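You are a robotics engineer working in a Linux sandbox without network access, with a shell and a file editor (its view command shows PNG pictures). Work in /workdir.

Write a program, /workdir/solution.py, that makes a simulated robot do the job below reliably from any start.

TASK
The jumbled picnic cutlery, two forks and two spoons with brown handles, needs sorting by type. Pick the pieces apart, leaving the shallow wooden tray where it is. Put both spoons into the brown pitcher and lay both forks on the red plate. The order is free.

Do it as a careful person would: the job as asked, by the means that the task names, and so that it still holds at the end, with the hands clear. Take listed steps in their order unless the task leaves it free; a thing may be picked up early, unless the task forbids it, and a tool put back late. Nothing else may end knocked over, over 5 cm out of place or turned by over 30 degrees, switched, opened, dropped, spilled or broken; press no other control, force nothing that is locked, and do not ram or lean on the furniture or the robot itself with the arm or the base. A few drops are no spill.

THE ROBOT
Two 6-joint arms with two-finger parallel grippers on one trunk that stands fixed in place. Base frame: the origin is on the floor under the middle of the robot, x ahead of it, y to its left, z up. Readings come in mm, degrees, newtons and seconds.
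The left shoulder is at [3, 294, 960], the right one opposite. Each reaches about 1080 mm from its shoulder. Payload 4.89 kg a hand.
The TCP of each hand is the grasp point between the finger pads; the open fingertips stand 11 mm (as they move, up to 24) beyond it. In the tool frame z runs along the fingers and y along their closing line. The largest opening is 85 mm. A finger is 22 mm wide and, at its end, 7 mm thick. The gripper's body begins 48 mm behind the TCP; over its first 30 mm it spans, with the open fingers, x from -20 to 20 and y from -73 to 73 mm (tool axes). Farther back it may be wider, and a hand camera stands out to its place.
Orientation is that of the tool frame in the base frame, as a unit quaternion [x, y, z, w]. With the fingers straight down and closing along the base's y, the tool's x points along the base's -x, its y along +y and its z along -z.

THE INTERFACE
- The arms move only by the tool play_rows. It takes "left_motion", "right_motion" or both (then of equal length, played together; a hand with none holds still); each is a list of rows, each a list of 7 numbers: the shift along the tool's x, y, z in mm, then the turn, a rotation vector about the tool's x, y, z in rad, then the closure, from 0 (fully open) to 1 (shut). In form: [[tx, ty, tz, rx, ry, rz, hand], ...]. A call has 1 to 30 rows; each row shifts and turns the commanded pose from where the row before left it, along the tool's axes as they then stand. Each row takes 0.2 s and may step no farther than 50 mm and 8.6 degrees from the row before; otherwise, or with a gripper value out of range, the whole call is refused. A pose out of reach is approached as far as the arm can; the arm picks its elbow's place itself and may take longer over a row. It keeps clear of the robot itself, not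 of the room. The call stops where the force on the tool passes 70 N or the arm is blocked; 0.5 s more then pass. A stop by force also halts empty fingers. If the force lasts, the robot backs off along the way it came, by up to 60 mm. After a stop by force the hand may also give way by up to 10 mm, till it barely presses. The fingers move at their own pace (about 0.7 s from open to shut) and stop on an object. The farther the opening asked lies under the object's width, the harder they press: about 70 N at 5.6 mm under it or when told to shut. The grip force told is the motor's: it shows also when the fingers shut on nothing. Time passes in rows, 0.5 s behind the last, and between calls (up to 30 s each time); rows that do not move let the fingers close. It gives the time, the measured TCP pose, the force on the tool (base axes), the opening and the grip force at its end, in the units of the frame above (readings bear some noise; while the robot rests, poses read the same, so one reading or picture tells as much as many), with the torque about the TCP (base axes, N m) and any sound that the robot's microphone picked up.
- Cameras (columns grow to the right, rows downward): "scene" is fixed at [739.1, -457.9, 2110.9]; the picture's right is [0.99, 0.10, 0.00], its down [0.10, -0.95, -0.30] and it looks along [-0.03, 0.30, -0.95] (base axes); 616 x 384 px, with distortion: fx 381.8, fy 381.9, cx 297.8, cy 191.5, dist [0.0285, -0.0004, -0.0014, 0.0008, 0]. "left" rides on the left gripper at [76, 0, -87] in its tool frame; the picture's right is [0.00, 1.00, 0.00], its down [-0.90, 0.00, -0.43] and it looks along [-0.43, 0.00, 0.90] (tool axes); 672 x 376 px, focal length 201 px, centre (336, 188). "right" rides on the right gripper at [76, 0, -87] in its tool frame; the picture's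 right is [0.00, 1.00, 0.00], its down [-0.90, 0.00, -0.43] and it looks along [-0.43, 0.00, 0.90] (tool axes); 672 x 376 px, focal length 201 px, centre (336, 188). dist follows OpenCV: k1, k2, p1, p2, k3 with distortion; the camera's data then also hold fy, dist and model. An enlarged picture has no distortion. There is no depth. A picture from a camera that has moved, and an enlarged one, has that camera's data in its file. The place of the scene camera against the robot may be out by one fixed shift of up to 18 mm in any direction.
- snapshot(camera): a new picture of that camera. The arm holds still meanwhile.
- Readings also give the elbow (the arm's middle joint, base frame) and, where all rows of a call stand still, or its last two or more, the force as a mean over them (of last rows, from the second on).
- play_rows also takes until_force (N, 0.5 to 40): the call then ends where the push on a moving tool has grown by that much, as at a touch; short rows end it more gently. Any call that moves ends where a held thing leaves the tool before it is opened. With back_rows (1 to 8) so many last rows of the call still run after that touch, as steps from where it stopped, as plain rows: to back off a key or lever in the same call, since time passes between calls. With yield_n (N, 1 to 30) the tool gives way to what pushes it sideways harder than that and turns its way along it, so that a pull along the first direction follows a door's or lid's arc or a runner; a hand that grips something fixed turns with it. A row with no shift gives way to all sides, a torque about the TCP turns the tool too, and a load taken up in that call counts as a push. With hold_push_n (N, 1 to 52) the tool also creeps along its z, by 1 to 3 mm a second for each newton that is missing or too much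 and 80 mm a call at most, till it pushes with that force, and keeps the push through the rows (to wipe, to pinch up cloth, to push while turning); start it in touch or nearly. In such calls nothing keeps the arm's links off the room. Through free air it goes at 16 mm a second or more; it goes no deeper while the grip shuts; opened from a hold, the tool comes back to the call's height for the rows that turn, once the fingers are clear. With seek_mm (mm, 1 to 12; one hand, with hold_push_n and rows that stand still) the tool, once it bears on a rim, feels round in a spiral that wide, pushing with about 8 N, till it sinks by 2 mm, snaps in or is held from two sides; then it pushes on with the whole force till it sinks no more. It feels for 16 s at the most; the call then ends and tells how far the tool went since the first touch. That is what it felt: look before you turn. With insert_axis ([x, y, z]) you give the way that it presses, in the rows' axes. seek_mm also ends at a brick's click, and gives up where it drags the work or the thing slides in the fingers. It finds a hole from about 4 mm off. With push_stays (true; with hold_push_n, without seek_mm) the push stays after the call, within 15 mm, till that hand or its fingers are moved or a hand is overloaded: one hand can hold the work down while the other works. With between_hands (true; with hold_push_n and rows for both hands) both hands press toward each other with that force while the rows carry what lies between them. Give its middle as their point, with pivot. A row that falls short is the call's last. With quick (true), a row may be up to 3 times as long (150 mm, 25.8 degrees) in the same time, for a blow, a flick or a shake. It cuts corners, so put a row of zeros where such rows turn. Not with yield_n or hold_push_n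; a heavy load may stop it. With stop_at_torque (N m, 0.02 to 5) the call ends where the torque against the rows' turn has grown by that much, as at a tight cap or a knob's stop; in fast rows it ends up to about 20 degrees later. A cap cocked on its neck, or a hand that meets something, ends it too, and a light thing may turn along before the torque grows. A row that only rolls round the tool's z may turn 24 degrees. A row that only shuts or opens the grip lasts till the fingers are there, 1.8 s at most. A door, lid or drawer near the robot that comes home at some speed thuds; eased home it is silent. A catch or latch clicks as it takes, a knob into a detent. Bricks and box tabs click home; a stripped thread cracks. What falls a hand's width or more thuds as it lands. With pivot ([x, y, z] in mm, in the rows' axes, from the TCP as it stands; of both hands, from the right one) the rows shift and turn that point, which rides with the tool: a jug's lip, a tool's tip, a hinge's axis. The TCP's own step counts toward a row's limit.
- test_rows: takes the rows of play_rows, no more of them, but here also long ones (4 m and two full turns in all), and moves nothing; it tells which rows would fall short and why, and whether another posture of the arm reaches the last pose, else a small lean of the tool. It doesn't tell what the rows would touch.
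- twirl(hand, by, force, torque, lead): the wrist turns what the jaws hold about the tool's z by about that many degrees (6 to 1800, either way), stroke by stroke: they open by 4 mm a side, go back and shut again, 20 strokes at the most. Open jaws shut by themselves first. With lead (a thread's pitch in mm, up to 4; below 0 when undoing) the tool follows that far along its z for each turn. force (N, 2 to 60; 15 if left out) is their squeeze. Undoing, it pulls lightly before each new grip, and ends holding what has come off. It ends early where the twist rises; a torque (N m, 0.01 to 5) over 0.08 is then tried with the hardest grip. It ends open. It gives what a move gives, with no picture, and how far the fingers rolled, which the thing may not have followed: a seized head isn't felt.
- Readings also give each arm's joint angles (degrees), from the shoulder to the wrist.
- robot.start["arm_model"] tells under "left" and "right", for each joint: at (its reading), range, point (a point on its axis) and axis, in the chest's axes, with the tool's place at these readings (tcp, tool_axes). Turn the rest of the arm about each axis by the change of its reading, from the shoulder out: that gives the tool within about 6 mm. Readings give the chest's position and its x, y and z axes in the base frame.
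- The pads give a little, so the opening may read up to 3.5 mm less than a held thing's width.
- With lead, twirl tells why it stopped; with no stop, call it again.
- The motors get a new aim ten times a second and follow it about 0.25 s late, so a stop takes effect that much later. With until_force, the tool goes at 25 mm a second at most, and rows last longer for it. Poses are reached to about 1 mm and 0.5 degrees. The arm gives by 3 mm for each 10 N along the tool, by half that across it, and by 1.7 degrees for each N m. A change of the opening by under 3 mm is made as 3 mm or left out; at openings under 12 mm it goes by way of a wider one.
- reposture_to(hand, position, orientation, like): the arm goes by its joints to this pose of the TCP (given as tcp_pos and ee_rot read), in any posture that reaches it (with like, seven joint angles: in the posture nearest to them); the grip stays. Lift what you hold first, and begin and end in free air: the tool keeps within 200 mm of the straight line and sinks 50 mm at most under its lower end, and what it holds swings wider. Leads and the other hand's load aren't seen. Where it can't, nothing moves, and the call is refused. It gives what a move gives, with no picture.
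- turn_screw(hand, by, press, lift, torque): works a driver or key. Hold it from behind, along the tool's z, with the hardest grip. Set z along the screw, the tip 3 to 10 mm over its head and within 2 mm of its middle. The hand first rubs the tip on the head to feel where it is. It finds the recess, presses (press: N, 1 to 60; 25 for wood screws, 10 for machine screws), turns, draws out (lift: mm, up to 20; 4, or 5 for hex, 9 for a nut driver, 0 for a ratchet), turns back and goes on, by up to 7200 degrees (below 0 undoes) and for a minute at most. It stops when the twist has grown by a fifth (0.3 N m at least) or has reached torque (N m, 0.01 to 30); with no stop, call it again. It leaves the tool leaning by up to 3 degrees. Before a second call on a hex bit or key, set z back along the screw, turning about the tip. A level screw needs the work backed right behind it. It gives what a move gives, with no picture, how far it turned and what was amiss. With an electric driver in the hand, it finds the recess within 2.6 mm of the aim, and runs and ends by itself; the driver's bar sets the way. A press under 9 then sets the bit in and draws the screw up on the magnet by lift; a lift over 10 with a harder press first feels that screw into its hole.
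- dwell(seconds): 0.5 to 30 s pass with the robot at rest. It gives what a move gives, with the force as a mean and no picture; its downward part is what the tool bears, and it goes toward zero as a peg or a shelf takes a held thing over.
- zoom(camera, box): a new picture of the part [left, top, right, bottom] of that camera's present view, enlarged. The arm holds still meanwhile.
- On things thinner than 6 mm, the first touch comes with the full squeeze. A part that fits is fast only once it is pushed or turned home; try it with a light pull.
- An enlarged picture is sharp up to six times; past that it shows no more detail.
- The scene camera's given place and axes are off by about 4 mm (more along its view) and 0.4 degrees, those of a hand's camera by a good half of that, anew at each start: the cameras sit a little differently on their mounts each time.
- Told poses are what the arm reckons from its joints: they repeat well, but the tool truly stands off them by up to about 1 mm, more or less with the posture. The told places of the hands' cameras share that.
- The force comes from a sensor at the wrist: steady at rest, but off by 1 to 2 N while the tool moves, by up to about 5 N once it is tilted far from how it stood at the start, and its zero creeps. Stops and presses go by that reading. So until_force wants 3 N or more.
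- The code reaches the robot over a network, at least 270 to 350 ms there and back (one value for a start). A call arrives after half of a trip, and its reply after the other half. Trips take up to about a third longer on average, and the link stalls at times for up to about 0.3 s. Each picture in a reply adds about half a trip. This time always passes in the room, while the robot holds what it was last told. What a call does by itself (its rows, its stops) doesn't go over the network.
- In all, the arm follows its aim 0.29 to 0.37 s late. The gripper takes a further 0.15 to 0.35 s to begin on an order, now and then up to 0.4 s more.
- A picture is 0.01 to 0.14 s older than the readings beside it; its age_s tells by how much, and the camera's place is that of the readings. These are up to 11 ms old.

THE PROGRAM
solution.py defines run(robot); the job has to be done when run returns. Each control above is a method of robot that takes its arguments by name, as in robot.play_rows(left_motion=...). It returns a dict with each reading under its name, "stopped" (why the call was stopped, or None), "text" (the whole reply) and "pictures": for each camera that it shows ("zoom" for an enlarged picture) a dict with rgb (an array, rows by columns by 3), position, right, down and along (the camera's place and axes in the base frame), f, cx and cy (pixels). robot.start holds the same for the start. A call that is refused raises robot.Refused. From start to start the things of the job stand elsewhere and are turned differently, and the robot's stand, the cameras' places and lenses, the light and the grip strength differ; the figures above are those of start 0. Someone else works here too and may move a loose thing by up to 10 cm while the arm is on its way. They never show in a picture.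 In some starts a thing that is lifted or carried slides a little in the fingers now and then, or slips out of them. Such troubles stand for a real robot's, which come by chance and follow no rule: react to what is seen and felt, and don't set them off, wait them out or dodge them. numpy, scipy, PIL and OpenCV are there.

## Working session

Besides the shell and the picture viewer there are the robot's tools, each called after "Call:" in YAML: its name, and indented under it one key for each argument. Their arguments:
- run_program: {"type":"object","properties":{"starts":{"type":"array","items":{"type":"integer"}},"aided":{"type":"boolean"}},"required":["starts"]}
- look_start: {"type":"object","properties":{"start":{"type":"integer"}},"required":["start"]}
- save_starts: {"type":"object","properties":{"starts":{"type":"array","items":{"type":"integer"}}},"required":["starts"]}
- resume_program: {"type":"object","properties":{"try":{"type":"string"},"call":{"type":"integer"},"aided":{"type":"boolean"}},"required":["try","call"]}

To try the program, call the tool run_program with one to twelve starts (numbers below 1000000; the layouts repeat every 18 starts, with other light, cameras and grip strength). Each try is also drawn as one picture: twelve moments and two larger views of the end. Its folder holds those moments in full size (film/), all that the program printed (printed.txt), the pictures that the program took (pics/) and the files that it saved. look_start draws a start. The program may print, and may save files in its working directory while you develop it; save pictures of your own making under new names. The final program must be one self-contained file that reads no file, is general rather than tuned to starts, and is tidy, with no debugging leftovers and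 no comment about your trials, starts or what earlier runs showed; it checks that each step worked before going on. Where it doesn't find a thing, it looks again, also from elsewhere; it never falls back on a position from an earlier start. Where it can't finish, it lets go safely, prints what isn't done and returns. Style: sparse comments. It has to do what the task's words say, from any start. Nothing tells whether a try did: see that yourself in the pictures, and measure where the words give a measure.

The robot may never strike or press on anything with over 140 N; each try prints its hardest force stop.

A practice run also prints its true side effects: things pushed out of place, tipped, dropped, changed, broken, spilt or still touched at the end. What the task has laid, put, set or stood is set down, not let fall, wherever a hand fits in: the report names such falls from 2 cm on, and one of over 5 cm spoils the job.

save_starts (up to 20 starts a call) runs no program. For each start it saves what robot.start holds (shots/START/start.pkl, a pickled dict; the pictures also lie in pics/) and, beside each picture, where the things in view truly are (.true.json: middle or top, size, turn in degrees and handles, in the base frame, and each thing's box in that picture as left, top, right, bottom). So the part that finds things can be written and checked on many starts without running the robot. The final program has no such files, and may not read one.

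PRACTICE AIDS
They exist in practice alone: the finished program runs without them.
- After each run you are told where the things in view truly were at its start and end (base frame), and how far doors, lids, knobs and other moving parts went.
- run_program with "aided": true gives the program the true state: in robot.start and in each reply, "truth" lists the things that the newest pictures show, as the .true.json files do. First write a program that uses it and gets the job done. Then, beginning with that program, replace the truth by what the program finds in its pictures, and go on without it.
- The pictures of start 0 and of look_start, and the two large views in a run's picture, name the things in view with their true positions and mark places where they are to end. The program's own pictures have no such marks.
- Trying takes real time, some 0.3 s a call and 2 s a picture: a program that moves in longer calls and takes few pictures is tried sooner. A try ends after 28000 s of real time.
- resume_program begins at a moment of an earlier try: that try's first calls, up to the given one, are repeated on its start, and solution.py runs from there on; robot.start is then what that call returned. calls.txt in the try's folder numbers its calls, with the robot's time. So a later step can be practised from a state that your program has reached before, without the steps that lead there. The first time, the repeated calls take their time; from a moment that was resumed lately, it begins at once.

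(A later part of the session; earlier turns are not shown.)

```bash
cd /workdir && sed -n 1,330p dev/p3_task.py
```

```text
# ---------------------------------------------------------------- what is known of the counter


class Scene:
    tray = property(lambda self: self.vessels["tray"])
    plate = property(lambda self: self.vessels["plate"])
    pitcher = property(lambda self: self.vessels["pitcher"])

    def __init__(self):
        self.counter = 0.0
        self.vessels = {}
        self.pieces = []
        self.leaning = []

    def note_pieces(self, found, middle, radius):
        """The pieces found in a region replace those known there."""
        elsewhere = [piece for piece in self.pieces if plan_distance(piece.p, middle) > radius
                     and not any(same_place(new, piece) for new in found)]
        self.pieces = [self.grounded(piece) for piece in found] + elsewhere

    def others(self, piece):
        return [other for other in self.pieces if other is not piece]

    def outside_tray(self, points):
        return beyond(*(np.abs(self.tray.local(points)[:, :2]) - TRAY_HALF).T)

    def in_tray(self, point):
        return self.outside_tray(point[None])[0] < 0

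    def gap_below(self, points):
        """How far the points can sink until one meets the counter, the tray's floor or the plate."""
        ground = np.zeros(len(points))
        if self.vessels:
            ground = np.interp(plan_distance(points, self.plate.p), *PLATE_PROFILE)
            ground[self.outside_tray(points) < 0] = TRAY_FLOOR
        return float((points[:, 2] - self.counter - ground).min())

    def grounded(self, piece):
        """The piece, raised if its shadow made it look sunk into what it lies on."""
        sunk = HANDLE_HALF_HEIGHT - self.gap_below(piece.along(np.array([-50])))
        return replace(piece, p=piece.p + max(sunk, 0) * UP)

    def clearance(self, points, pieces):
        """How far the points keep from the tray's walls, the pitcher and these pieces, or from under them."""
        distances = [np.full(len(points), np.inf)]
        if self.vessels:
            tray, pitcher = self.tray, self.pitcher
            off_wall = np.abs(self.outside_tray(points) + TRAY_WALL / 2) - TRAY_WALL / 2
            distances.append(beyond(off_wall, points[:, 2] - tray.p[2] - 2))
            distances.append(beyond(plan_distance(points, pitcher.p) - PITCHER_BELLY - 12, points[:, 2] - pitcher.p[2]))
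        for piece in pieces:
            ahead, aside, _ = ((points - piece.p) @ turn(UP, piece.heading)).T
            over_axis = points[:, 2] - piece.along(ahead)[:, 2]
            for start, end, wide, high in sections(piece.kind):
                off_side = beyond(np.abs(ahead - (start + end) / 2) - (end - start) / 2, np.abs(aside) - wide)
                distances.append(beyond(off_side, over_axis - high))
        return float(np.min(distances))

    def pitcher_gap(self, points):
        """How far the points keep from the pitcher's wall, inside it or out."""
        pitcher = self.pitcher
        radii = plan_distance(points, pitcher.p)
        return float(beyond(np.maximum(PITCHER_NECK - radii, radii - PITCHER_BELLY), points[:, 2] - pitcher.p[2]).min())

    def leaning_gap(self, points):
        """How far the points keep from the spoons in the pitcher, or from under them."""
        points, gaps = self.pitcher.local(points)[:, None], [np.inf]
        for spoon, (start, end, wide, _) in product(self.leaning, sections("spoon")):
            axis = spoon.along(np.linspace(start, end, 12))
            gaps.append(beyond(plan_distance(points, axis), (points - axis)[..., 2]).min() - wide)
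        return float(min(gaps))

    def room(self, points):
        return min(self.gap_below(points), self.clearance(points, self.pieces))

    def is_covered(self, piece):
        """Whether another piece lies across this one."""
        reach = np.linspace(-HALF_LENGTH, HALF_LENGTH, 40)
        for other in self.others(piece):
            mine, theirs = piece.along(reach)[:, None], other.along(reach)[None]
            close = plan_distance(mine, theirs) < 8
            if close.any() and (theirs - mine)[..., 2][close].mean() > 4:
                return True
        return False

    def lies_on_plate(self, piece):
        ends = piece.along(np.array([-HALF_LENGTH, HALF_LENGTH]))
        within = plan_distance(ends, self.plate.p).max() < PLATE_RADIUS - 6
        return within and piece.p[2] < self.counter + 30

    def laid_forks(self):
        return [piece for piece in self.pieces
                if piece.kind == "fork" and piece.score > CLEARLY_SEEN and self.lies_on_plate(piece)]


# ---------------------------------------------------------------- the job

# Lean and the camera's side (0 toward the head) make a style; along lists the places on the handle to try.
Style = namedtuple("Style", "lean side along")
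Grasp = namedtuple("Grasp", "arm style p R opening room cost")

GOALS = {"spoon": "pitcher", "fork": "plate"}
END_STYLES = [Style(lean, 0, (-68, -76, -60)) for lean in (45, 39)]
MIDDLE_STYLES = [Style(lean, side, (-28, -18, -40, -54, -68, -80))
                 for lean, side in ((25, 0), (38, 0), (12, 0), (-12, 180), (-24, 180), (0, 0), (-12, 0), (-24, 0),
                                    (12, 180), (25, 180), (38, 180), (50, 180), (50, 0))]
LOOKOUT_SHIFTS = ((0, 0, 0), (60, 110, 0), (-40, -110, 30))
HOVER = 25.0
PITCHER_STAGES = (PITCHER_DEPTH + HOVER, 115, 70, 30, 0)
NARROW_OPENING = 29.0
MOST_STEPS, MOST_SEARCHES, MOST_DRAGS = 45, 4, 8


class Job:
    def __init__(self, robot):
        self.robot = robot
        self.arms = [Arm(robot, "left"), Arm(robot, "right")]
        self.busy = list(self.arms)
        self.scene = Scene()
        self.surveys = self.searches = self.drags = self.setbacks = 0
        self.needs_survey, self.pitcher_known = True, True
        self.spoons_inside = 0
        self.tried, self.places_on_plate = [], []
        self.last_seen = None
        self.chance = np.random.default_rng(0)

    # ------------------------------------------------------------ moving

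    def travel(self, arm, p, R):
        """Goes up as far as needed, over, and down; slowly and feeling its way where there is little room."""
        turning = arm.turning(p, R)
        for level in min(arm.p[2], p[2]) + np.arange(0, 450, 20):
            start, end = (np.r_[point[:2], max(point[2], level)] for point in (arm.p, p))
            course = list(zip(np.linspace(start, end, len(turning)), turning))
            *rooms, last = (self.scene.room(arm.body(*pose)) for pose in (*course, (p, R)))
            if min(rooms) > np.clip(min(rooms[0], rooms[-1]) - 2, 0, HOVER):
                caution = {"until_force": 8} if min(*rooms, last) < HOVER else {}
                if arm.follow([*course, (p, R)], **caution):
                    raise Trouble(f"the {arm.side} hand met something on its way")
                return
        raise Trouble("there is no free way")

    def park(self, arm):
        self.travel(arm, np.array([450.0, 480 * arm.outward, 1300]), tool(180, -20))
        self.busy.remove(arm)

    def work_with(self, arm, opening=FULL_OPENING):
        for other in [other for other in self.busy if other is not arm]:
            self.park(other)
        self.busy = [arm]
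        if not arm.load:
            arm.opening = opening

    def nearest_arms(self, point):
        return sorted(self.arms, key=lambda arm: plan_distance(arm.shoulder, point) - 250 * (self.busy == [arm]))

    def arms_for(self, kind):
        goal = self.scene.vessels[GOALS[kind]]
        return sorted(self.arms, key=lambda arm: plan_distance(arm.shoulder, goal.p))

    def back_off(self):
        for arm in self.busy:
            arm.load, load = None, arm.load
            arm.play(np.zeros((3, 6)))
            if load and arm.width > HELD_WIDTHS[0]:
                arm.load = load
            elif load:
                self.last_seen = load.carried(arm.p, arm.R).p
            rise = min(50 - self.scene.room(arm.body(arm.p, arm.R)), 70)
            if rise > 0:
                arm.shift(rise * UP, stride=15)

    # ------------------------------------------------------------ looking

    def survey(self):
        """Finds the tray, the plate and the pitcher from high up, each time from another place."""
        shift = LOOKOUT_SHIFTS[self.surveys % len(LOOKOUT_SHIFTS)]
        self.surveys += 1
        order = self.busy + [arm for arm in self.arms if arm not in self.busy]
        self.busy = list(order)
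        for arm in order:
            arm.opening = 0 if arm.load else FULL_OPENING
            self.travel(arm, np.add([650.0, 200 * arm.outward, 1330], shift), tool(180 - 10 * arm.outward, -28))
        views = [arm.look_around() for arm in self.arms]
        middle, half = np.array([870.0, 0, 900]), (350, 550)
        middle[2] = busiest_level(views, middle, half)
        found = {kind: find_vessel(kind, views, middle, half, np.arange(-35, 10, 7)) for kind in GOALS.values()}
        if not all(found.values()):
            raise Trouble("the pitcher or the plate is not to be seen")
        middle[2] = np.mean([vessel.p[2] - RIM_HEIGHT[kind] for kind, vessel in found.items()])
        found["tray"] = find_vessel("tray", views, middle, half)
        if not found["tray"]:
            raise Trouble("the tray is not to be seen")
        self.scene.counter, self.scene.vessels = middle[2], found
        self.needs_survey = False

    def refind(self, kind, views):
        """Finds a vessel again, and returns how far it is from where it was."""
        old = self.scene.vessels[kind]
        new = find_vessel(kind, views, np.r_[old.p[:2], self.scene.counter], (125, 125))
        if new is None:
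            self.needs_survey = True
            raise Trouble(f"the {kind} is not where it was")
        self.scene.vessels[kind] = new
        return plan_distance(new.p, old.p)

    def viewpoints(self, point, distances, slants, aim, bank, spread):
        """An arm and its poses for seeing the point from above, with the fingers aimed and banked off it."""
        for slant, distance, arm, swing in product(slants, distances, self.nearest_arms(point), (28, -28, 60)):
            sight = tool(arm.bearing(point) + swing * arm.outward, slant)
            R = sight @ turn([1, 0, 0], -bank * arm.outward) @ turn([0, 1, 0], aim)
            p = point - distance * sight[:, 2] - R @ arm.camera_place()
            places = [p + aside * R[:, 1] for aside in spread]
            if self.scene.pitcher_gap(np.linspace(point, point - distance * sight[:, 2], 20)) > 0 and all(
                    arm.reaches(p, R) and self.scene.room(arm.body(p, R, FULL_OPENING)) > HOVER for p in places):
                return arm, places, R
        raise Trouble("there is no place to look from")

    def inspect(self, place):
        """Looks at a place from two sides, and notes the tray or plate there and the pieces round it."""
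        middle = np.r_[place[:2], self.scene.counter + 20]
        arm, places, R = self.viewpoints(middle, (330, 400), (20, 30, 5, 40), 12, 0, (-50, 50))
        self.work_with(arm)
        views = []
        for p in places:
            self.travel(arm, p, R)
            views.append(arm.look_at(rings(middle, 185)))
        for vessel in (self.scene.tray, self.scene.plate):
            if plan_distance(vessel.p, middle) < 30 and self.refind(vessel.kind, views) > 40:
                raise Trouble(f"the {vessel.kind} has been moved")
        self.scene.note_pieces(find_pieces(views, middle, (150, 150), self.scene.vessels), middle, 130)

    def look_into_pitcher(self):
        mouth = self.scene.pitcher.p
        arm, (p,), R = self.viewpoints(mouth, (230,), (5, 10, 15, 20), 26, 32, (0,))
        self.work_with(arm, NARROW_OPENING)
        self.travel(arm, p, R)
        view = arm.look_at(rings(mouth, 110))
        if self.refind("pitcher", [view]) > 25:
            raise Trouble("the pitcher has been moved")
        pitcher = self.scene.pitcher
        self.scene.leaning = [spoon.seen_from(pitcher.p, pitcher.R) for spoon in find_leaning(view, pitcher)]
        # One handle may hide the other.
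        self.spoons_inside = max(self.spoons_inside, len(self.scene.leaning)) if self.scene.leaning else 0
        self.pitcher_known = True

    def search(self):
        """Looks over the counter round the vessels, then more closely wherever a piece seems to lie."""
        self.searches, self.tried = self.searches + 1, []
        self.survey()
        places = np.array([vessel.p for vessel in self.scene.vessels.values()])
        low, high = places.min(0) - 80, places.max(0) + 80
        xs, ys = (np.linspace(a, b, int((b - a) / 260) + 2) for a, b in zip(low[:2], high[:2]))
        guesses, inspected = [], [self.scene.plate.p]
        for middle in lattice(xs, ys, [self.scene.counter + 12]):
            views = [arm.look_at(rings(middle, 230)) for arm in self.arms]
            guesses += find_pieces(views, middle, (135, 135), self.scene.vessels)
        for guess in best_first(guesses):
            if plan_distance(guess.p, np.array(inspected)).min() > 70:
                inspected.append(guess.p)
                self.attempt(self.inspect, guess.p)
                if any(piece.score > CLEARLY_SEEN for piece in self.loose_pieces()):
                    return

    # ------------------------------------------------------------ planning

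    @staticmethod
    def first_of(poses):
        for found in poses:
            return found
        raise Trouble("no pose of the arm suits the next move")

    def tries(self, piece):
        return sum(same_place(piece, place) for place in self.tried)

    def grasp_in_style(self, arm, piece, style):
        """The grip on the handle that leaves the fingers the most room, with a liking for deep, wide grips."""
        R = tool(piece.heading + style.side, style.lean)
        corner = R @ [-11 * np.sign(style.lean), 0, finger_reach(25)]
        others, options = self.scene.others(piece), []
        for opening, aside in ((30, 0), (26, 0), (26, 2), (26, -2), (23, 0), (23, 1.5), (23, -1.5)):
            hand = hand_points(opening) @ R.T
            for (rank, along), depth in product(enumerate(style.along), (9, 6.5, 4.5, 3)):
                p = piece.along(along) - depth * UP + aside * R[:, 1] - corner
                if depth > 4.5 and self.scene.gap_below(p + hand) < 1:
                    continue
                room = self.scene.clearance(p + hand, others)
                cost = 0.25 * rank + 0.08 * (30 - opening) + 0.2 * abs(aside) + 0.25 * max(7 - depth, 0) - 0.02 * depth
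                cost += (depth < 4) - min(room, 3.5) + self.chance.uniform(0, 0.3 * self.setbacks)
                options.append(Grasp(arm, style, p, R, opening, room, cost))
        return min(options, key=lambda grasp: grasp.cost)

    def grasps(self, piece, styles):
        """Grasps that leave the fingers room, each with the piece as it would then be held."""
        tries = self.tries(piece)
        for arm, style in product(self.arms_for(piece.kind), styles if tries < 3 else []):
            R = tool(piece.heading + style.side, style.lean)
            places = [along for along in style.along if arm.reaches(piece.along(along) - R @ PAD_CORNER, R, (0, 100))]
            grasp = places and self.grasp_in_style(arm, piece, style._replace(along=places))
            if grasp and grasp.room > (2.5 if tries else 0.5):
                yield grasp, piece.seen_from(grasp.p, grasp.R)

    def grasp_for_goal(self, piece):
        grasps = self.grasps(piece, END_STYLES if piece.kind == "spoon" else MIDDLE_STYLES)
        return next((grasp for grasp, load in grasps if next(self.goal_poses(grasp.arm, load), None)), None)

    def grasp_for_tray(self, piece):
        """The grasp from which the piece can be laid best in the tray, if that is better than it lies."""
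        best, least = None, max(self.awkwardness(piece) - 20, 50) if self.scene.in_tray(piece.p) else 180
        for grasp, load in self.grasps(piece, MIDDLE_STYLES):
            pose = next(self.tray_poses(grasp.arm, load, piece, least), None)
            if pose:
                best, least = grasp, self.awkwardness(load.carried(*pose)) - 20
            if least < 20:
                break
        return best

    def awkwardness(self, piece):
        """How far it is turned from the heading at which the arm nearest to its goal takes it best from the tray."""
        taker = self.arms_for(piece.kind)[0]
        return abs(wrapped(piece.heading - taker.bearing(self.scene.tray.p) - 30 * taker.outward))

    def choose_press(self, piece):
        """An arm, and a pose that sets its shut fingertips on the handle."""
        options, hand, others = [], hand_points(0), self.scene.others(piece)
        for side, lean, along, aside in product((0, 45, -45, 90, -90, 135, -135, 180), (20, 35, 50, 0, -20),
                                                (-40, -20, -70), (0, 5, -5)):
            R = tool(piece.heading + side, lean)
```

```bash
cd /workdir && sed -n '331,$p' dev/p3_task.py; cat dev/build.sh dev/ed.py dev/summ.sh
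```

```text
            spot = piece.along(along) + aside * toward(piece.heading + 90) + HANDLE_HALF_HEIGHT * UP
            p = spot - R @ [-11 * np.sign(lean), 0, finger_reach(0)]
            over = p + HOVER * UP + hand_points(NARROW_OPENING) @ R.T
            options.append((self.scene.clearance(np.vstack([p + hand @ R.T, over]), others), p, R))
        options.sort(key=lambda option: -min(option[0], 3))
        return self.first_of((arm, p, R) for (room, p, R), arm in product(options, self.nearest_arms(piece.p))
                             if room > -2 and arm.reaches(p, R, rises=(0, 110)))

    def way_out(self, piece, arm):
        """The shift of a pressed piece that leaves the most room to grip it, without taking it into something."""
        others, moving = self.scene.others(piece), np.vstack([piece_points(piece), arm.body(arm.p, arm.R)])
        grips = np.vstack([piece.along(-45) + (hand_points(NARROW_OPENING) - PAD_CORNER) @ tool(heading, 20).T
                           for heading in (piece.heading, piece.heading + 180)])

        def merit(shift):
            way = np.vstack([moving + share * shift for share in np.linspace(0.1, 1, 10)])
            rubbing = 6 * min(self.scene.clearance(way, []), 0) + 3 * min(self.scene.clearance(way, others), 0)
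            return min(self.scene.clearance(grips + shift, others), 15) + rubbing - 0.03 * np.linalg.norm(shift)

        shifts = (length * toward(piece.heading + angle) for length in (14, 28, 55, 90) for angle in range(0, 360, 30))
        return self.first_of(shift for shift in sorted(shifts, key=merit)[::-1] if arm.reaches(arm.p + shift, arm.R))

    def goal_poses(self, arm, load):
        return self.pitcher_poses(arm, load) if load.kind == "spoon" else self.plate_poses(arm, load)

    def pitcher_poses(self, arm, load):
        """Courses of tool poses from over the pitcher's mouth to where the held spoon stands on its floor.

        The spoon goes in aslant where the arm would not reach otherwise.
        """
        pitcher, tip = self.scene.pitcher, load.along(HALF_LENGTH)
        droop = np.degrees(np.arctan2(load.R[0, 0], load.R[2, 0]))

        def pose(spot, slant, swing, rise=0.0, extra=0.0):
            heading = arm.bearing(pitcher.p) + swing * arm.outward
            R = tool(heading + 180, -droop - slant - extra * max(rise - 30, 0) / (PITCHER_DEPTH - 30))
            offset = [spot[0] + 1.2 * slant, spot[1], rise - PITCHER_DEPTH]
            return pitcher.p + turn(UP, heading) @ offset - R @ tip, R

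        swung = [PAD_CORNER + (piece_points(load) - PAD_CORNER) @ turn([0, 1, 0], doubt) for doubt in (-4, 0, 4)]
        options, body = [], np.vstack([hand_points(NARROW_OPENING), *swung])
        for ahead, aside, slant, swing in product(range(-6, 31, 12), range(-36, 37, 12), range(-15, 22, 6), (7, 25)):
            p, R = pose((ahead, aside), slant, swing)
            off_wall, off_spoons = self.scene.pitcher_gap(p + body @ R.T), self.scene.leaning_gap(p + body @ R.T)
            if off_wall > 4:
                cost = 0.2 * abs(slant) + 0.02 * swing + 0.12 * np.hypot(ahead - 12, abs(aside) - 33)
                cost += self.chance.uniform(0, 2 * self.setbacks) - min(off_wall, 8) - 0.8 * min(off_spoons, 14)
                options.append((cost, (ahead, aside), slant, swing))
        options.sort()
        for (_, *choice), extra in product(options[:10] + options[10::4], (0, 8, 16, 24)):
            course = [pose(*choice, rise, extra) for rise in PITCHER_STAGES]
            if all(arm.reaches(p, R) for p, R in course):
                yield course

    def resting_poses(self, arm, load, places, pieces):
        """Tool poses at which the held piece lies free at these places (middle, heading)."""
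        points = np.vstack([hand_points(30), piece_points(load)])
        for middle, heading in places:
            R = turn(UP, heading) @ load.R.T
            p = middle - R @ load.p
            p = p - self.scene.gap_below(p + points @ R.T) * UP
            if self.scene.clearance(p + points @ R.T, pieces) > 5 and arm.reaches(p, R, rises=(0, 70)):
                yield p, R

    def plate_poses(self, arm, load):
        plate = self.scene.plate
        headings = [fork.heading for fork in self.scene.laid_forks()]
        headings += [arm.bearing(plate.p) + swing * arm.outward for swing in (25, 45, -25, 0, 205, 180, 155)]
        places = ((plate.p + aside * arm.outward * toward(heading + 90), heading)
                  for heading, aside in product(headings, (22, -22, 34, -34, 0, 46, -46)))
        return self.resting_poses(arm, load, places, self.scene.pieces)

    def tray_poses(self, arm, load, piece=None, most_awkward=180):
        tray = self.scene.tray
        turned = sorted((replace(load, R=turn(UP, spin) @ tray.R) for spin in range(0, 360, 10)), key=self.awkwardness)
        headings = [each.heading for each in turned if self.awkwardness(each) <= most_awkward]
        places = ((tray.p + tray.R @ [ahead, aside, 0], heading)
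                  for heading, aside, ahead in product(headings, (0, 25, -25, 50, -50), (0, 25, -25)))
        return self.resting_poses(arm, load, places, self.scene.others(piece))

    # ------------------------------------------------------------ handling

    def measure(self, piece, views):
        """The piece as close views show it, with its neighbours and the tray brought up to date."""
        give = [8, 8, 8, 10, 6, 6]
        seen = best_first(fit(replace(piece, kind=kind), views, give) for kind in KINDS)[0]
        self.scene.pieces.remove(piece)
        if seen.kind != piece.kind or seen.score < 0.5 or rating(seen, views[-1:]) < 0.45:
            raise Trouble(f"the {piece.kind} is not where it was")
        others = [replace(fit(other, views, [2, 2, 2, 2, 1, 1], (2, 1.5, 1)), score=other.score)
                  for other in self.scene.pieces]
        if self.scene.in_tray(seen.p):
            tray = fit(self.scene.tray, views, [3, 3, 1, 0, 0, 0.5], (2.5, 1.5, 1, 0.7))
            self.scene.vessels["tray"], self.scene.counter = tray, tray.p[2] - RIM_HEIGHT["tray"]
        self.scene.pieces = [self.scene.grounded(each) for each in (seen, *others)]
        return self.scene.pieces[0]

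    def approach(self, piece, arm, p, R, opening):
        """Brings the hand to just over this pose, and returns the piece as it was seen on the way."""
        self.last_seen = piece.p
        self.work_with(arm)
        sides = (p + 100 * UP + aside * R[:, 1] for aside in (50, -50, 0))
        sides = sorted(sides, key=lambda side: -min(self.scene.room(arm.body(side, R, FULL_OPENING)), 40))
        self.travel(arm, next((side for side in sides if arm.reaches(side, R)), sides[-1]), R)
        surroundings = np.vstack(piece_solids(piece, margin=25))
        views = [arm.look_at(surroundings)]
        if fit(piece, views, [5, 5, 2, 10, 3, 4]).score < 0.5:
            self.scene.pieces.remove(piece)
            raise Trouble(f"the {piece.kind} is not where it was")
        arm.open_to(opening)
        self.travel(arm, p + (HOVER + 5) * UP, R)
        return self.measure(piece, [*views, arm.look_at(surroundings)])

    def has_left(self, piece):
        self.scene.pieces.remove(piece)
        self.tried = [place for place in self.tried if not same_place(piece, place)]
        self.setbacks = 0

    def pick(self, piece, grasp):
        self.tried.append(piece)
        arm = grasp.arm
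        piece = self.approach(piece, arm, grasp.p, grasp.R, grasp.opening)
        _, _, p, R, opening, room, _ = self.grasp_in_style(arm, piece, grasp.style)
        if room < -0.5:
            raise Trouble(f"there is no room for the fingers beside the {piece.kind}")
        arm.opening = opening
        arm.follow([(p + (HOVER - 5) * UP, R)] * 3)
        # Close to the ground, touching it gives the depth better than the pictures do.
        ground = p - self.scene.gap_below(arm.body(p, R, opening)) * UP
        if arm.follow([(ground - 4 * UP if p[2] < ground[2] + 5 else p, R)], stride=3, until_force=4):
            if arm.p[2] > max(p[2] + 3, ground[2] + 5) + min(self.setbacks, 3):
                raise Trouble(f"the fingers met something beside the {piece.kind}")
            arm.shift(UP)
        arm.open_to(0)
        if not HELD_WIDTHS[0] < arm.width < HELD_WIDTHS[1]:
            arm.open_to(max(opening, arm.width + 8), pause=3)
            raise Trouble(f"the fingers did not close on the {piece.kind}'s handle")
        self.has_left(piece)
        arm.take(piece)
        arm.shift(70 * UP, stride=15)

    def drag(self, piece):
        """Slides a piece that is hemmed in toward more room, with the shut fingertips on its handle."""
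        self.tried.append(piece)
        arm, p, R = self.choose_press(piece)
        seen = self.approach(piece, arm, p, R, NARROW_OPENING)
        p = p + seen.along(-40) - piece.along(-40)
        arm.open_to(0)
        arm.follow([(p + (HOVER - 5) * UP, R)] * 3)
        if not arm.follow([(p - 7 * UP, R)], stride=3, until_force=3) or arm.p[2] > p[2] + 6:
            raise Trouble(f"the fingers did not come down on the {piece.kind}")
        self.drags += 1
        arm.shift(self.way_out(seen, arm), stride=3, hold_push_n=4)
        self.has_left(seen)
        arm.shift(60 * UP, stride=15)

    def let_go(self, arm):
        arm.load = None
        arm.open_to(NARROW_OPENING, pause=3)

    def lower_into_pitcher(self, arm, course):
        """Whether the spoon came to stand on the floor. The pitcher slides easily, so it is watched on the way."""
        entry, *stages, (p, R) = course
        foot = self.scene.pitcher.p - RIM_HEIGHT["pitcher"] * UP
        arm.follow([entry])
        for pose in stages:
            if arm.follow([pose], stride=8, until_force=3):
                return False
            pitcher = find_vessel("pitcher", [arm.look_around()], foot, (125, 125))
            if plan_distance(pitcher.p, foot) > 12 if pitcher else pose is stages[0]:
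                return False
        return arm.follow([(p - 15 * UP, R)], stride=2.5, until_force=3) and arm.p[2] < p[2] + 18

    def put_in_pitcher(self, arm):
        (p, R), *_ = self.first_of(self.pitcher_poses(arm, arm.load))
        standby = p - 130 * toward(heading_of(R[:, 2])), R
        self.travel(arm, *standby)
        arm.check_load()
        self.pitcher_known = False
        if self.refind("pitcher", [arm.look_around()]) > 25:
            raise Trouble("the pitcher has been moved")
        course = self.first_of(self.pitcher_poses(arm, arm.load))
        if self.lower_into_pitcher(arm, course):
            self.let_go(arm)
            self.spoons_inside += 1
        arm.follow([pose for pose in course[::-1] if pose[0][2] > arm.p[2] + 5], stride=12)
        arm.follow([standby])
        if arm.load:
            raise Trouble("the spoon did not reach the pitcher's floor")

    def set_down(self, arm, p, R):
        """Lowers the held piece until it touches, which has to be about where it is meant to."""
        arm.follow([(p + HOVER * UP, R)], stride=8, until_force=3)
        touched = arm.p[2] > p[2] + HOVER + 5 or arm.follow([(p - 15 * UP, R)], stride=2.5, until_force=3)
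        if not touched or arm.p[2] > p[2] + 18:
            raise Trouble(f"the {arm.load.kind} did not come to rest")

    def lay_on_plate(self, arm):
        for _ in range(4):
            p, R = self.first_of(self.plate_poses(arm, arm.load))
            self.travel(arm, p + 70 * UP, R)
            arm.check_load()
            had_forks = self.scene.laid_forks()
            moved = self.refind("plate", [arm.look_around()])
            if moved > 12 and had_forks:
                self.inspect(self.scene.plate.p)
            p, R = self.first_of(self.plate_poses(arm, arm.load))
            if moved < 12 and plan_distance(p, arm.p) < 25 and angle_between(R, arm.R) < 15:
                arm.follow([(p + 60 * UP, R)])
                self.set_down(arm, p, R)
                if self.refind("plate", [arm.look_around()]) > 15:
                    raise Trouble("the plate has been moved")
                self.places_on_plate.append(arm.load.carried(arm.p - self.scene.plate.p, arm.R))
                self.let_go(arm)
                arm.shift(60 * UP, stride=15)
                return
        raise Trouble("there is no place for the fork on the plate")

    def lay_aside(self, arm):
        """Lays the held piece in the tray, or else back where it was taken."""
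        p, R = next(self.tray_poses(arm, arm.load), arm.taken_at)
        p = p - min(self.scene.gap_below(arm.body(p, R)), 0) * UP
        self.travel(arm, p + 60 * UP, R)
        self.set_down(arm, p, R)
        self.let_go(arm)
        arm.shift(60 * UP, stride=15)

    def deliver(self, arm):
        self.work_with(arm)
        arm.check_load()
        if self.setbacks > 6 or not next(self.goal_poses(arm, arm.load), None):
            self.lay_aside(arm)
        elif arm.load.kind == "spoon":
            self.put_in_pitcher(arm)
        else:
            self.lay_on_plate(arm)
            self.inspect(self.scene.plate.p)
        self.setbacks = 0

    # ------------------------------------------------------------ sorting

    def lacking(self):
        return {"spoon": 2 - self.spoons_inside, "fork": 2 - len(self.scene.laid_forks())}

    def is_in_place(self, piece):
        """Whether it is a fork that was set down on the plate; one that fell there is laid anew."""
        places = (place.carried(self.scene.plate.p, np.eye(3)) for place in self.places_on_plate)
        return piece in self.scene.laid_forks() and any(same_place(place, piece) for place in places)

    def loose_pieces(self):
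        """Of the pieces that are out of place and worth another try, those that lie freest and show best."""
        lacking, ranks = self.lacking(), {}
        for piece in self.scene.pieces:
            clear, wanted = piece.score > CLEARLY_SEEN, lacking[piece.kind] > 0
            astray = not (self.scene.in_tray(piece.p) or piece in self.scene.laid_forks())
            most_tries = 8 if clear and wanted else 2 if (clear or wanted) and not astray else 0
            if self.tries(piece) < most_tries and not self.is_in_place(piece):
                ranks[piece] = self.scene.is_covered(piece), astray, not clear
        best = [piece for piece, rank in ranks.items() if rank == min(ranks.values())]
        return sorted(best, key=lambda piece: (piece.kind == "fork", -piece.score))

    def misses_a_piece(self):
        return max(self.lacking().values()) > 0 and not self.loose_pieces()

    def look_for_work(self):
        place, self.last_seen = self.last_seen, None
        if place is not None and not self.scene.in_tray(place):
            self.inspect(place)
        self.inspect(self.scene.tray.p)
        if self.misses_a_piece():
            self.look_into_pitcher()
            self.inspect(self.scene.plate.p)
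        while self.misses_a_piece() and self.searches < MOST_SEARCHES:
            self.search()

    def step(self):
        """Does the next thing, and returns whether there may be more to do."""
        if self.needs_survey:
            self.survey()
        if not self.pitcher_known:
            self.look_into_pitcher()
        for arm in self.arms:
            if arm.load:
                self.deliver(arm)
                return True
        self.look_for_work()
        loose = self.loose_pieces()
        for choose_grasp, piece in product((self.grasp_for_goal, self.grasp_for_tray), loose):
            grasp = choose_grasp(piece)
            if grasp:
                self.pick(piece, grasp)
                return True
        if loose and self.drags < MOST_DRAGS and not self.scene.lies_on_plate(loose[0]):
            self.drag(loose[0])
        else:
            self.tried += loose
        return bool(loose)

    def put_down(self, arm):
        """Gets rid of a held piece, if need be on what lies below."""
        try:
            self.work_with(arm)
            self.lay_aside(arm)
        except (Trouble, self.robot.Refused):
            arm.shift(-(self.scene.gap_below(arm.body(arm.p, arm.R)) + 15) * UP, stride=4, until_force=3)
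            self.let_go(arm)
            arm.shift(80 * UP, stride=15)

    def attempt(self, action, *arguments):
        try:
            return action(*arguments)
        except (Trouble, self.robot.Refused) as trouble:
            print(f"Setback: {trouble}.")
            self.setbacks += 1
            if action != self.back_off:
                self.attempt(self.back_off)
            return True

    def sort(self):
        for _ in range(MOST_STEPS):
            if not self.attempt(self.step):
                break
        for arm in self.arms:
            if arm.load:
                self.attempt(self.put_down, arm)
        for arm in list(self.busy):
            self.attempt(self.park, arm)
        lacking = self.lacking()
        for kind, place in (("spoon", "in the pitcher"), ("fork", "on the plate")):
            if lacking[kind] > 0:
                print(f"Not done: {lacking[kind]} of the two {kind}s not seen {place}.")
        if max(lacking.values()) <= 0:
            print("Both spoons are in the pitcher and both forks lie on the plate.")


def run(robot):
    Job(robot).sort()
#!/bin/bash
# build.sh [final] | [scenario file]
cd /workdir
cat dev/p1_vision.py dev/p2_arm.py dev/p3_task.py > dev/prog.py
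if [ "$1" = final ]; then cp dev/prog.py solution.py; else cat dev/prog.py dev/harness.py $1 > solution.py; fi
python3 -m py_compile solution.py && wc -l dev/prog.py; rm -rf __pycache__
def sub(f,a,b):
    s=open(f).read(); assert s.count(a)==1,(f,a,s.count(a)); open(f,'w').write(s.replace(a,b))
v,a,t='dev/p1_vision.py','dev/p2_arm.py','dev/p3_task.py'
#!/bin/bash
# compact per-start summary of touches
for f in runs/$1*/out.txt; do grep -v '# pic' $f | awk -v f=$f '/^> /{ctx=$2; k=substr($3,1,1)} /~ follow/{ sub(/.*\} /,""); split($0,a,"]"); sub(/\[/," ",a[1]); n=split(a[1],b," "); printf "%s:%s%s ", ctx=="pick"?k:substr(ctx,1,3), substr($1,1,1), b[n]} /check_load/{for(i=1;i<NF;i++) if($i=="droop") printf "d%.0f ", $(i+1)} /find_leaning/{printf "L%d ", gsub(/spoon/,"")} /^> back_off/{printf "BACK "} /^> (search|drag|lay_aside|put_down)/{printf "%s ", toupper($2)} END{print substr(f,6,length(f)-13)}'; done
```

```bash
cd /workdir && cat dev/harness.py; echo ------; cat dev/s_fault.py; echo ------; cat dev/t39.py; echo -----; cat dev/t46.py; echo ----; cat dev/t35.py; nproc
```

```text
# ======== development harness ========
import pickle, time as _time, traceback as _tb
_OUT = open('out.txt', 'w'); _LOG = []; _STATE = dict(depth=0, truth=None, tag='', time=0)
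np.set_printoptions(suppress=True, precision=1, linewidth=200)
def say(*a): print('  '*_STATE['depth'] + ' '.join(map(str, a)), file=_OUT, flush=True)
def _s(x):
    if isinstance(x, Thing):
        s = '%s%s h%.1f p%.1f r%.0f s%.2f' % (x.kind, np.round(x.p, 1), x.heading, -np.degrees(np.arcsin(np.clip(x.R[2, 0], -1, 1))), np.degrees(np.arcsin(np.clip(x.R[2, 1], -1, 1))), x.score)
        T = [t for t in _STATE['truth'] or [] if x.kind in t['name'] and x.kind in ('spoon', 'fork', 'plate') and np.linalg.norm(x.p) > 400]
        if T: s += ' err%s' % np.round(min((x.p - t['centre'] for t in T), key=np.linalg.norm))
        return s
    if isinstance(x, Arm): return x.side
    if isinstance(x, Grasp): return 'Grasp(%s lean%s side%s p%s open%s room%.1f)' % (x.arm.side, x.style.lean, x.style.side, np.round(x.p), x.opening, x.room)
    if isinstance(x, View): return 'V'
    if isinstance(x, (list, tuple)): return '[' + '; '.join(map(_s, x)) + ']'
    if isinstance(x, np.ndarray): return str(np.round(x)) if x.ndim == 1 else 'M'
    if isinstance(x, float): return '%.1f' % x
    return str(x)
def _wrap(owner, name, post=None):
    f = owner[name] if isinstance(owner, dict) else getattr(owner, name)
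    def g(*a, **k):
        shown = a if isinstance(owner, dict) else a[1:]
        if post is None: say('>', name, *map(_s, shown), 't=%.0f' % _STATE['time'])
        _STATE['depth'] += post is None; old = _STATE['tag']
        if post is None: _STATE['tag'] = name
        try: r = f(*a, **k)
        except Exception as e:
            say('!!', name, repr(e)); raise
        finally: _STATE['depth'] -= post is None; _STATE['tag'] = old
        if post: say('=', name, post(a, r))
        return r
    if isinstance(owner, dict): owner[name] = g
    else: setattr(owner, name, g)
for n in 'survey inspect look_into_pitcher lower_into_pitcher search pick drag put_in_pitcher lay_on_plate lay_aside put_down back_off park'.split(): _wrap(Job, n)
_wrap(Job, 'measure', lambda a, r: _s(r) + ' last %s counter %.1f' % (np.round(100*support(r, a[2][-1:])), a[0].scene.counter))
_wrap(Job, 'grasp_for_goal', lambda a, r: _s(r))
_wrap(Job, 'grasp_for_tray', lambda a, r: _s(r))
_wrap(Job, 'way_out', lambda a, r: _s(r))
_wrap(Job, 'let_go', lambda a, r: '')
_wrap(Arm, 'check_load', lambda a, r: '%s %s droop %.1f s%.2f w%s' % (a[0].side, np.round(a[0].load.p, 1), np.degrees(np.arctan2(a[0].load.R[0, 0], a[0].load.R[2, 0])), a[0].load.score, a[0].width))
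_wrap(globals(), 'find_vessel', lambda a, r: a[0] + ' ' + _s(r))
_wrap(globals(), 'find_pieces', lambda a, r: _s(r))
_wrap(globals(), 'find_leaning', lambda a, r: _s(r))
_follow = Arm.follow
def follow(self, poses, stride=45.0, **o):
    try: r = _follow(self, poses, stride, **o)
    except Trouble as e:
        say('!! follow', self.side, 'to', _s(poses[-1][0]), 'at', _s(self.p), 'q', _s(self.joints), e, '|', _STATE.get('stopped')); raise
    if o and (r or stride < 4): say('~ follow', o, r, 'off', np.round(self.p - poses[-1][0], 1), 'F', _STATE['rep'][self.side + '_force'])
    return r
Arm.follow = follow
_view_of = Arm.view_of
def view_of(self, picture, hide_load=True):
    v = _view_of(self, picture, hide_load)
    _LOG.append(dict(tag=_STATE['tag'], side=self.side, cam={k: picture[k] for k in ('rgb', 'position', 'right', 'down', 'along', 'f', 'cx', 'cy')}, fixed=v.position, clear=np.packbits(v.clear > .5), truth=_STATE['truth'], p=self.p, R=self.R, width=self.width, load=self.load and (self.load.kind, self.load.p, self.load.R), errors=list(self.mount_errors)))
    say('# pic', len(_LOG) - 1, 'call', _STATE['calls'])
    return v
Arm.view_of = view_of
class _Robot:
    def __init__(s, r): s.r = r; s.start = r.start; s.Refused = r.Refused; _STATE['calls'] = 0
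    def __getattr__(s, n):
        def f(**k):
            rep = getattr(s.r, n)(**k); _STATE['calls'] += 1; _STATE['rep'] = rep
            if rep.get('pictures'): _STATE['truth'] = rep.get('truth')
            _STATE['time'] = rep.get('time', _STATE['time']); _STATE['stopped'] = rep.get('stopped')
            if rep.get('stopped') and 'until_force' not in k: say('STOPPED', rep['stopped'])
            if 'sound' in str(list(rep)) : say('SOUND', {k: v for k, v in rep.items() if 'sound' in k})
            return rep
        return f
def run(robot):
    try: (scenario if 'scenario' in globals() else lambda r: Job(r).sort())(_Robot(robot))
    except Exception: say(_tb.format_exc()); raise
    finally:
        say('END t=%.0f cpu=%.0f' % (_STATE['time'], _time.process_time()))
        for e in _LOG: e['cam']['rgb'] = cv2.imencode('.png', np.asarray(e['cam']['rgb'], np.uint8))[1]
        for i in range(0, len(_LOG), 50): pickle.dump(_LOG[i:i+50], open('log%02d.pkl' % (i//50), 'wb'))
------
import os, re
def scenario(robot):
    start = int(re.search(r'start(\d+)', os.getcwd()).group(1)) if 'start' in os.getcwd() else None
    if start is None:
        start = min(range(18), key=lambda i: np.abs(np.array(pickle.load(open('/workdir/shots/%d/start.pkl' % i, 'rb'))['pictures']['scene']['position']) - robot.start['pictures']['scene']['position']).sum())
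    faults = list(FAULTS[start % 18]); say('FAULTS', start, faults)
    job = Job(robot); follow0 = Arm.follow; deliver0 = job.deliver; lower0 = job.lower_into_pitcher
    def drop(arm):
        say('DROP at', _s(arm.p)); Arm.follow = follow0
        load, arm.load = arm.load, None; arm.open_to(40, pause=3); arm.load = load; arm.open_to(0)
    def deliver(arm):
        f = next((f for f in faults if f[0] == arm.load.kind), None)
        if f is None: return deliver0(arm)
        faults.remove(f); say('FAULT', f); sc = job.scene
        if f[1] == 'drop':
            def follow(self, poses, stride=45.0, **o):
                follow0(self, poses[:max(1, int(len(poses) * f[2]))], stride, **o); drop(self)
            Arm.follow = follow
        if f[1] == 'entry':
            def lower(arm, course):
                job.lower_into_pitcher = lower0; arm.follow(course[:1]); drop(arm)
            job.lower_into_pitcher = lower
        if f[1] == 'late':
            def lower(arm, course):
                job.lower_into_pitcher = lower0; d = np.array(f[2], float); sc.vessels['pitcher'].p += d
                return lower0(arm, [(p + d, R) for p, R in course])
            job.lower_into_pitcher = lower
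        if f[1] == 'kind': arm.load.kind = 'fork' if f[0] == 'spoon' else 'spoon'
        if f[1] == 'belief':
            for fork in sc.laid_forks() if f[0] == 'fork' else []: fork.p += f[2]
            sc.vessels[GOALS[f[0]]].p += f[2]
        if f[1] in ('lay', 'beside'):
            arm.check_load(); ref = sc.vessels['tray'] if f[1] == 'lay' else min((p for p in sc.pieces if not sc.is_covered(p)), key=lambda p: p.p[2])
            R = turn(UP, ref.heading + f[3]) @ arm.load.R.T; p = ref.p + turn(UP, ref.heading) @ [*f[2], 0] - R @ arm.load.p
            p = p - sc.gap_below(arm.body(p, R)) * UP
            job.travel(arm, p + 60 * UP, R); arm.follow([(p - 10 * UP, R)], stride=4, until_force=3)
            arm.load = None; arm.open_to(22, pause=3); arm.shift(60 * UP, stride=15)
            return
        return deliver0(arm)
    job.deliver = deliver
    job.sort()
FAULTS = {
 0: [('spoon', 'drop', .35)],
 1: [('spoon', 'drop', .7), ('fork', 'drop', 1.)],
 2: [('spoon', 'drop', 1.)],
 3: [('spoon', 'entry'), ('fork', 'drop', .45)],
 4: [('spoon', 'belief', (-50, 70, 0)), ('spoon', 'late', (-60, -60, 0)), ('fork', 'drop', .7)],
 5: [('fork', 'lay', (0, -75), 0)],
 6: [('spoon', 'beside', (5, -25), 0)],
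 7: [('fork', 'belief', (60, -70, 0)), ('fork', 'belief', (-30, -40, 0))],
}
FAULTS = {
 0: [('spoon', 'lay', (0, 35), 175)],
 1: [('spoon', 'drop', .7)],
 2: [('spoon', 'drop', .35)],
 3: [('spoon', 'drop', .5), ('fork', 'kind')],
 4: [('spoon', 'kind'), ('fork', 'lay', (0, -20), 170)],
 5: [('spoon', 'drop', .25), ('fork', 'drop', .6)],
 8: [('spoon', 'drop', .4), ('fork', 'drop', .3)],
 13: [('spoon', 'drop', .3), ('spoon', 'drop', .3)],
 17: [('spoon', 'drop', .25), ('fork', 'drop', .5)],
 9: [('spoon', 'drop', .2), ('spoon', 'drop', .3), ('fork', 'drop', .2)],
}
------
exec(open('dev/off.py').read())
# random fallen pieces: follow the plan without physics
seed=int(sys.argv[1]); where=sys.argv[2]; rng=np.random.default_rng(seed); ok=0; N=int(sys.argv[3])
for n in range(N):
    i=int(rng.integers(18)); job=world(i); sc=job.scene; t0=time.time()
    kind=['spoon','spoon','fork'][n%3]; sc.pieces=[]
    while True:
        h=rng.uniform(-180,180)
        if where=='tray': p=sc.tray.p+sc.tray.R@[rng.uniform(-100,100),rng.uniform(-80,80),0]
        else: p=sc.tray.p+[rng.uniform(-80,200),(1 if kind=='spoon' else -1)*rng.uniform(100,330),0]
        pc=Thing(kind,p,turn(UP,h),.9); pts=piece_points(pc); pc.p[2]-=sc.gap_below(pts); pts=piece_points(pc)
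        o=sc.outside_tray(pts)
        if where=='tray' and o.max()<-10: break
        if where!='tray' and o.min()>2 and plan_distance(pts,sc.pitcher.p).min()>85 and plan_distance(pts,sc.plate.p).min()>125: break
    out=[i,kind,sc.tray.local(pc.p)[:2].round(),round(h)]; res='FAIL'
    for step in range(6):
        sc.pieces=[pc]
        g=job.grasp_for_goal(pc)
        if g: out.append('goal %s%d/%d'%(g.arm.side[0],g.style.lean,g.style.side)); res='ok'; ok+=1; break
        g=job.grasp_for_tray(pc)
        if g:
            l=pc.seen_from(g.p,g.R); sc.pieces=[]; pc=l.carried(*next(job.tray_poses(g.arm,l))); out.append('relay %s%d/%d h%.0f'%(g.arm.side[0],g.style.lean,g.style.side,pc.heading)); continue
        try:
            arm,p,R=job.choose_press(pc); arm.p,arm.R,arm.width=p,R,0; d=job.way_out(pc,arm); pc=replace(pc,p=pc.p+d); out.append('drag%s'%d[:2].round())
        except Trouble as e: out.append('nodrag'); break
    print(res,*out,'%.0fs'%(time.time()-t0),flush=True)
print(ok,'of',N)
-----
exec(open('dev/vl.py').read())
pat=re.compile(r'(spoon|fork)\[([^]]*)\] h([-0-9.]*) p([-0-9.]*) r([-0-9]*) s([0-9.]+)(?: err\[([^]]*)\])?')
real=[]; ims=[]
for d in tries('012*','013*','014*','016*'):
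    L=load(d); last=0
    for line in open('runs/'+d+'/out.txt'):
        if '# pic' in line: last=int(line.split()[2])
        if '= find_pieces' in line and L[last]['tag']=='inspect':
            vs=[view(L[last-1]),view(L[last])]
            for m in pat.finditer(line):
                pc=Thing(m[1],np.array(m[2].split(),float),turn(UP,float(m[3]))@turn([0,1,0],float(m[4]))@turn([1,0,0],float(m[5])),float(m[6]))
                err=np.linalg.norm(np.array(m[7].split(),float)[:2]) if m[7] else 999
                if not has_brown_handle(pc,vs): continue
                def rg(a,b):
                    c=np.vstack([c[s] for c,s in (v.colours(pc.along(np.linspace(a,b,10))[None]) for v in vs)])+1
                    return np.median(c[:,0]/c[:,1]) if len(c) else np.nan
                f=np.r_[support(pc,vs),rg(-85,-15),rg(3,36)]; f=np.r_[f,f[-1]/f[-2]]
                if err<7: real.append(f)
                if err>=7 or pc.score<.7: print('REAL ' if err<7 else 'ghost',d,last,pc.kind,pc.score,round(err),pc.p.round(),f)
                if (d,last) in (('012_start10',47),) and err>7 or d=='016_start17' and pc.score<.7 and len(ims)<3: ims.append(draw(vs[0],[pc],1,mask=False))
print(len(real)); print(np.nanpercentile(real,[0,1,5,50,95,99,100],axis=0)); mont('dev/x.png',ims,2)
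----
exec(open('dev/vl.py').read())
# find_pieces on logged inspect pairs
for d in tries(*sys.argv[1:]):
    L=load(d); i=0
    while i<len(L)-1:
        if L[i]['tag']=='inspect' and L[i+1]['tag']=='inspect':
            e=L[i+1]; vs=[view(L[i]),view(e)]
            z=[t['foot_top_z'][0] for x in L for t in x['truth'] or [] if 'plate' in t['name']][0]
            v=vs[0]; c=[]
            for v in vs:
                ray=np.r_[(v.size/2-v.centre)/v.focal,1]@v.axes; c.append(v.position+ray*(z+20-v.position[2])/ray[2])
            m=np.mean(c,0); T=[t for k in('spoon','fork') for t in true(e,k) if plan_distance(t.p,m)<170 and t.p[2]<z+45]
            F=find_pieces(vs,m,(150,150),dict(tray=tray_of(L,z),pitcher=true(L[0],'pitcher')[0])); out=[]
            for f in F:
                t=min(T or [None],key=lambda t:np.linalg.norm(t.p-f.p)+30*(t.kind!=f.kind) if t else 0)
                ok=t and t.kind==f.kind and np.linalg.norm(t.p-f.p)<6.5 and abs(wrapped(t.heading-f.heading))<4
                if ok: T.remove(t)
                out.append('%s%.2f%s'%(f.kind[0] if ok else 'GHOST-'+f.kind[0],f.score,'(%+.0f)'%(f.p-t.p)[2] if t and abs(f.p-t.p)[2]>3 else ''))
            print(d,i,*out,*['MISS-'+t.kind for t in T]); i+=2
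        else: i+=1
2
```

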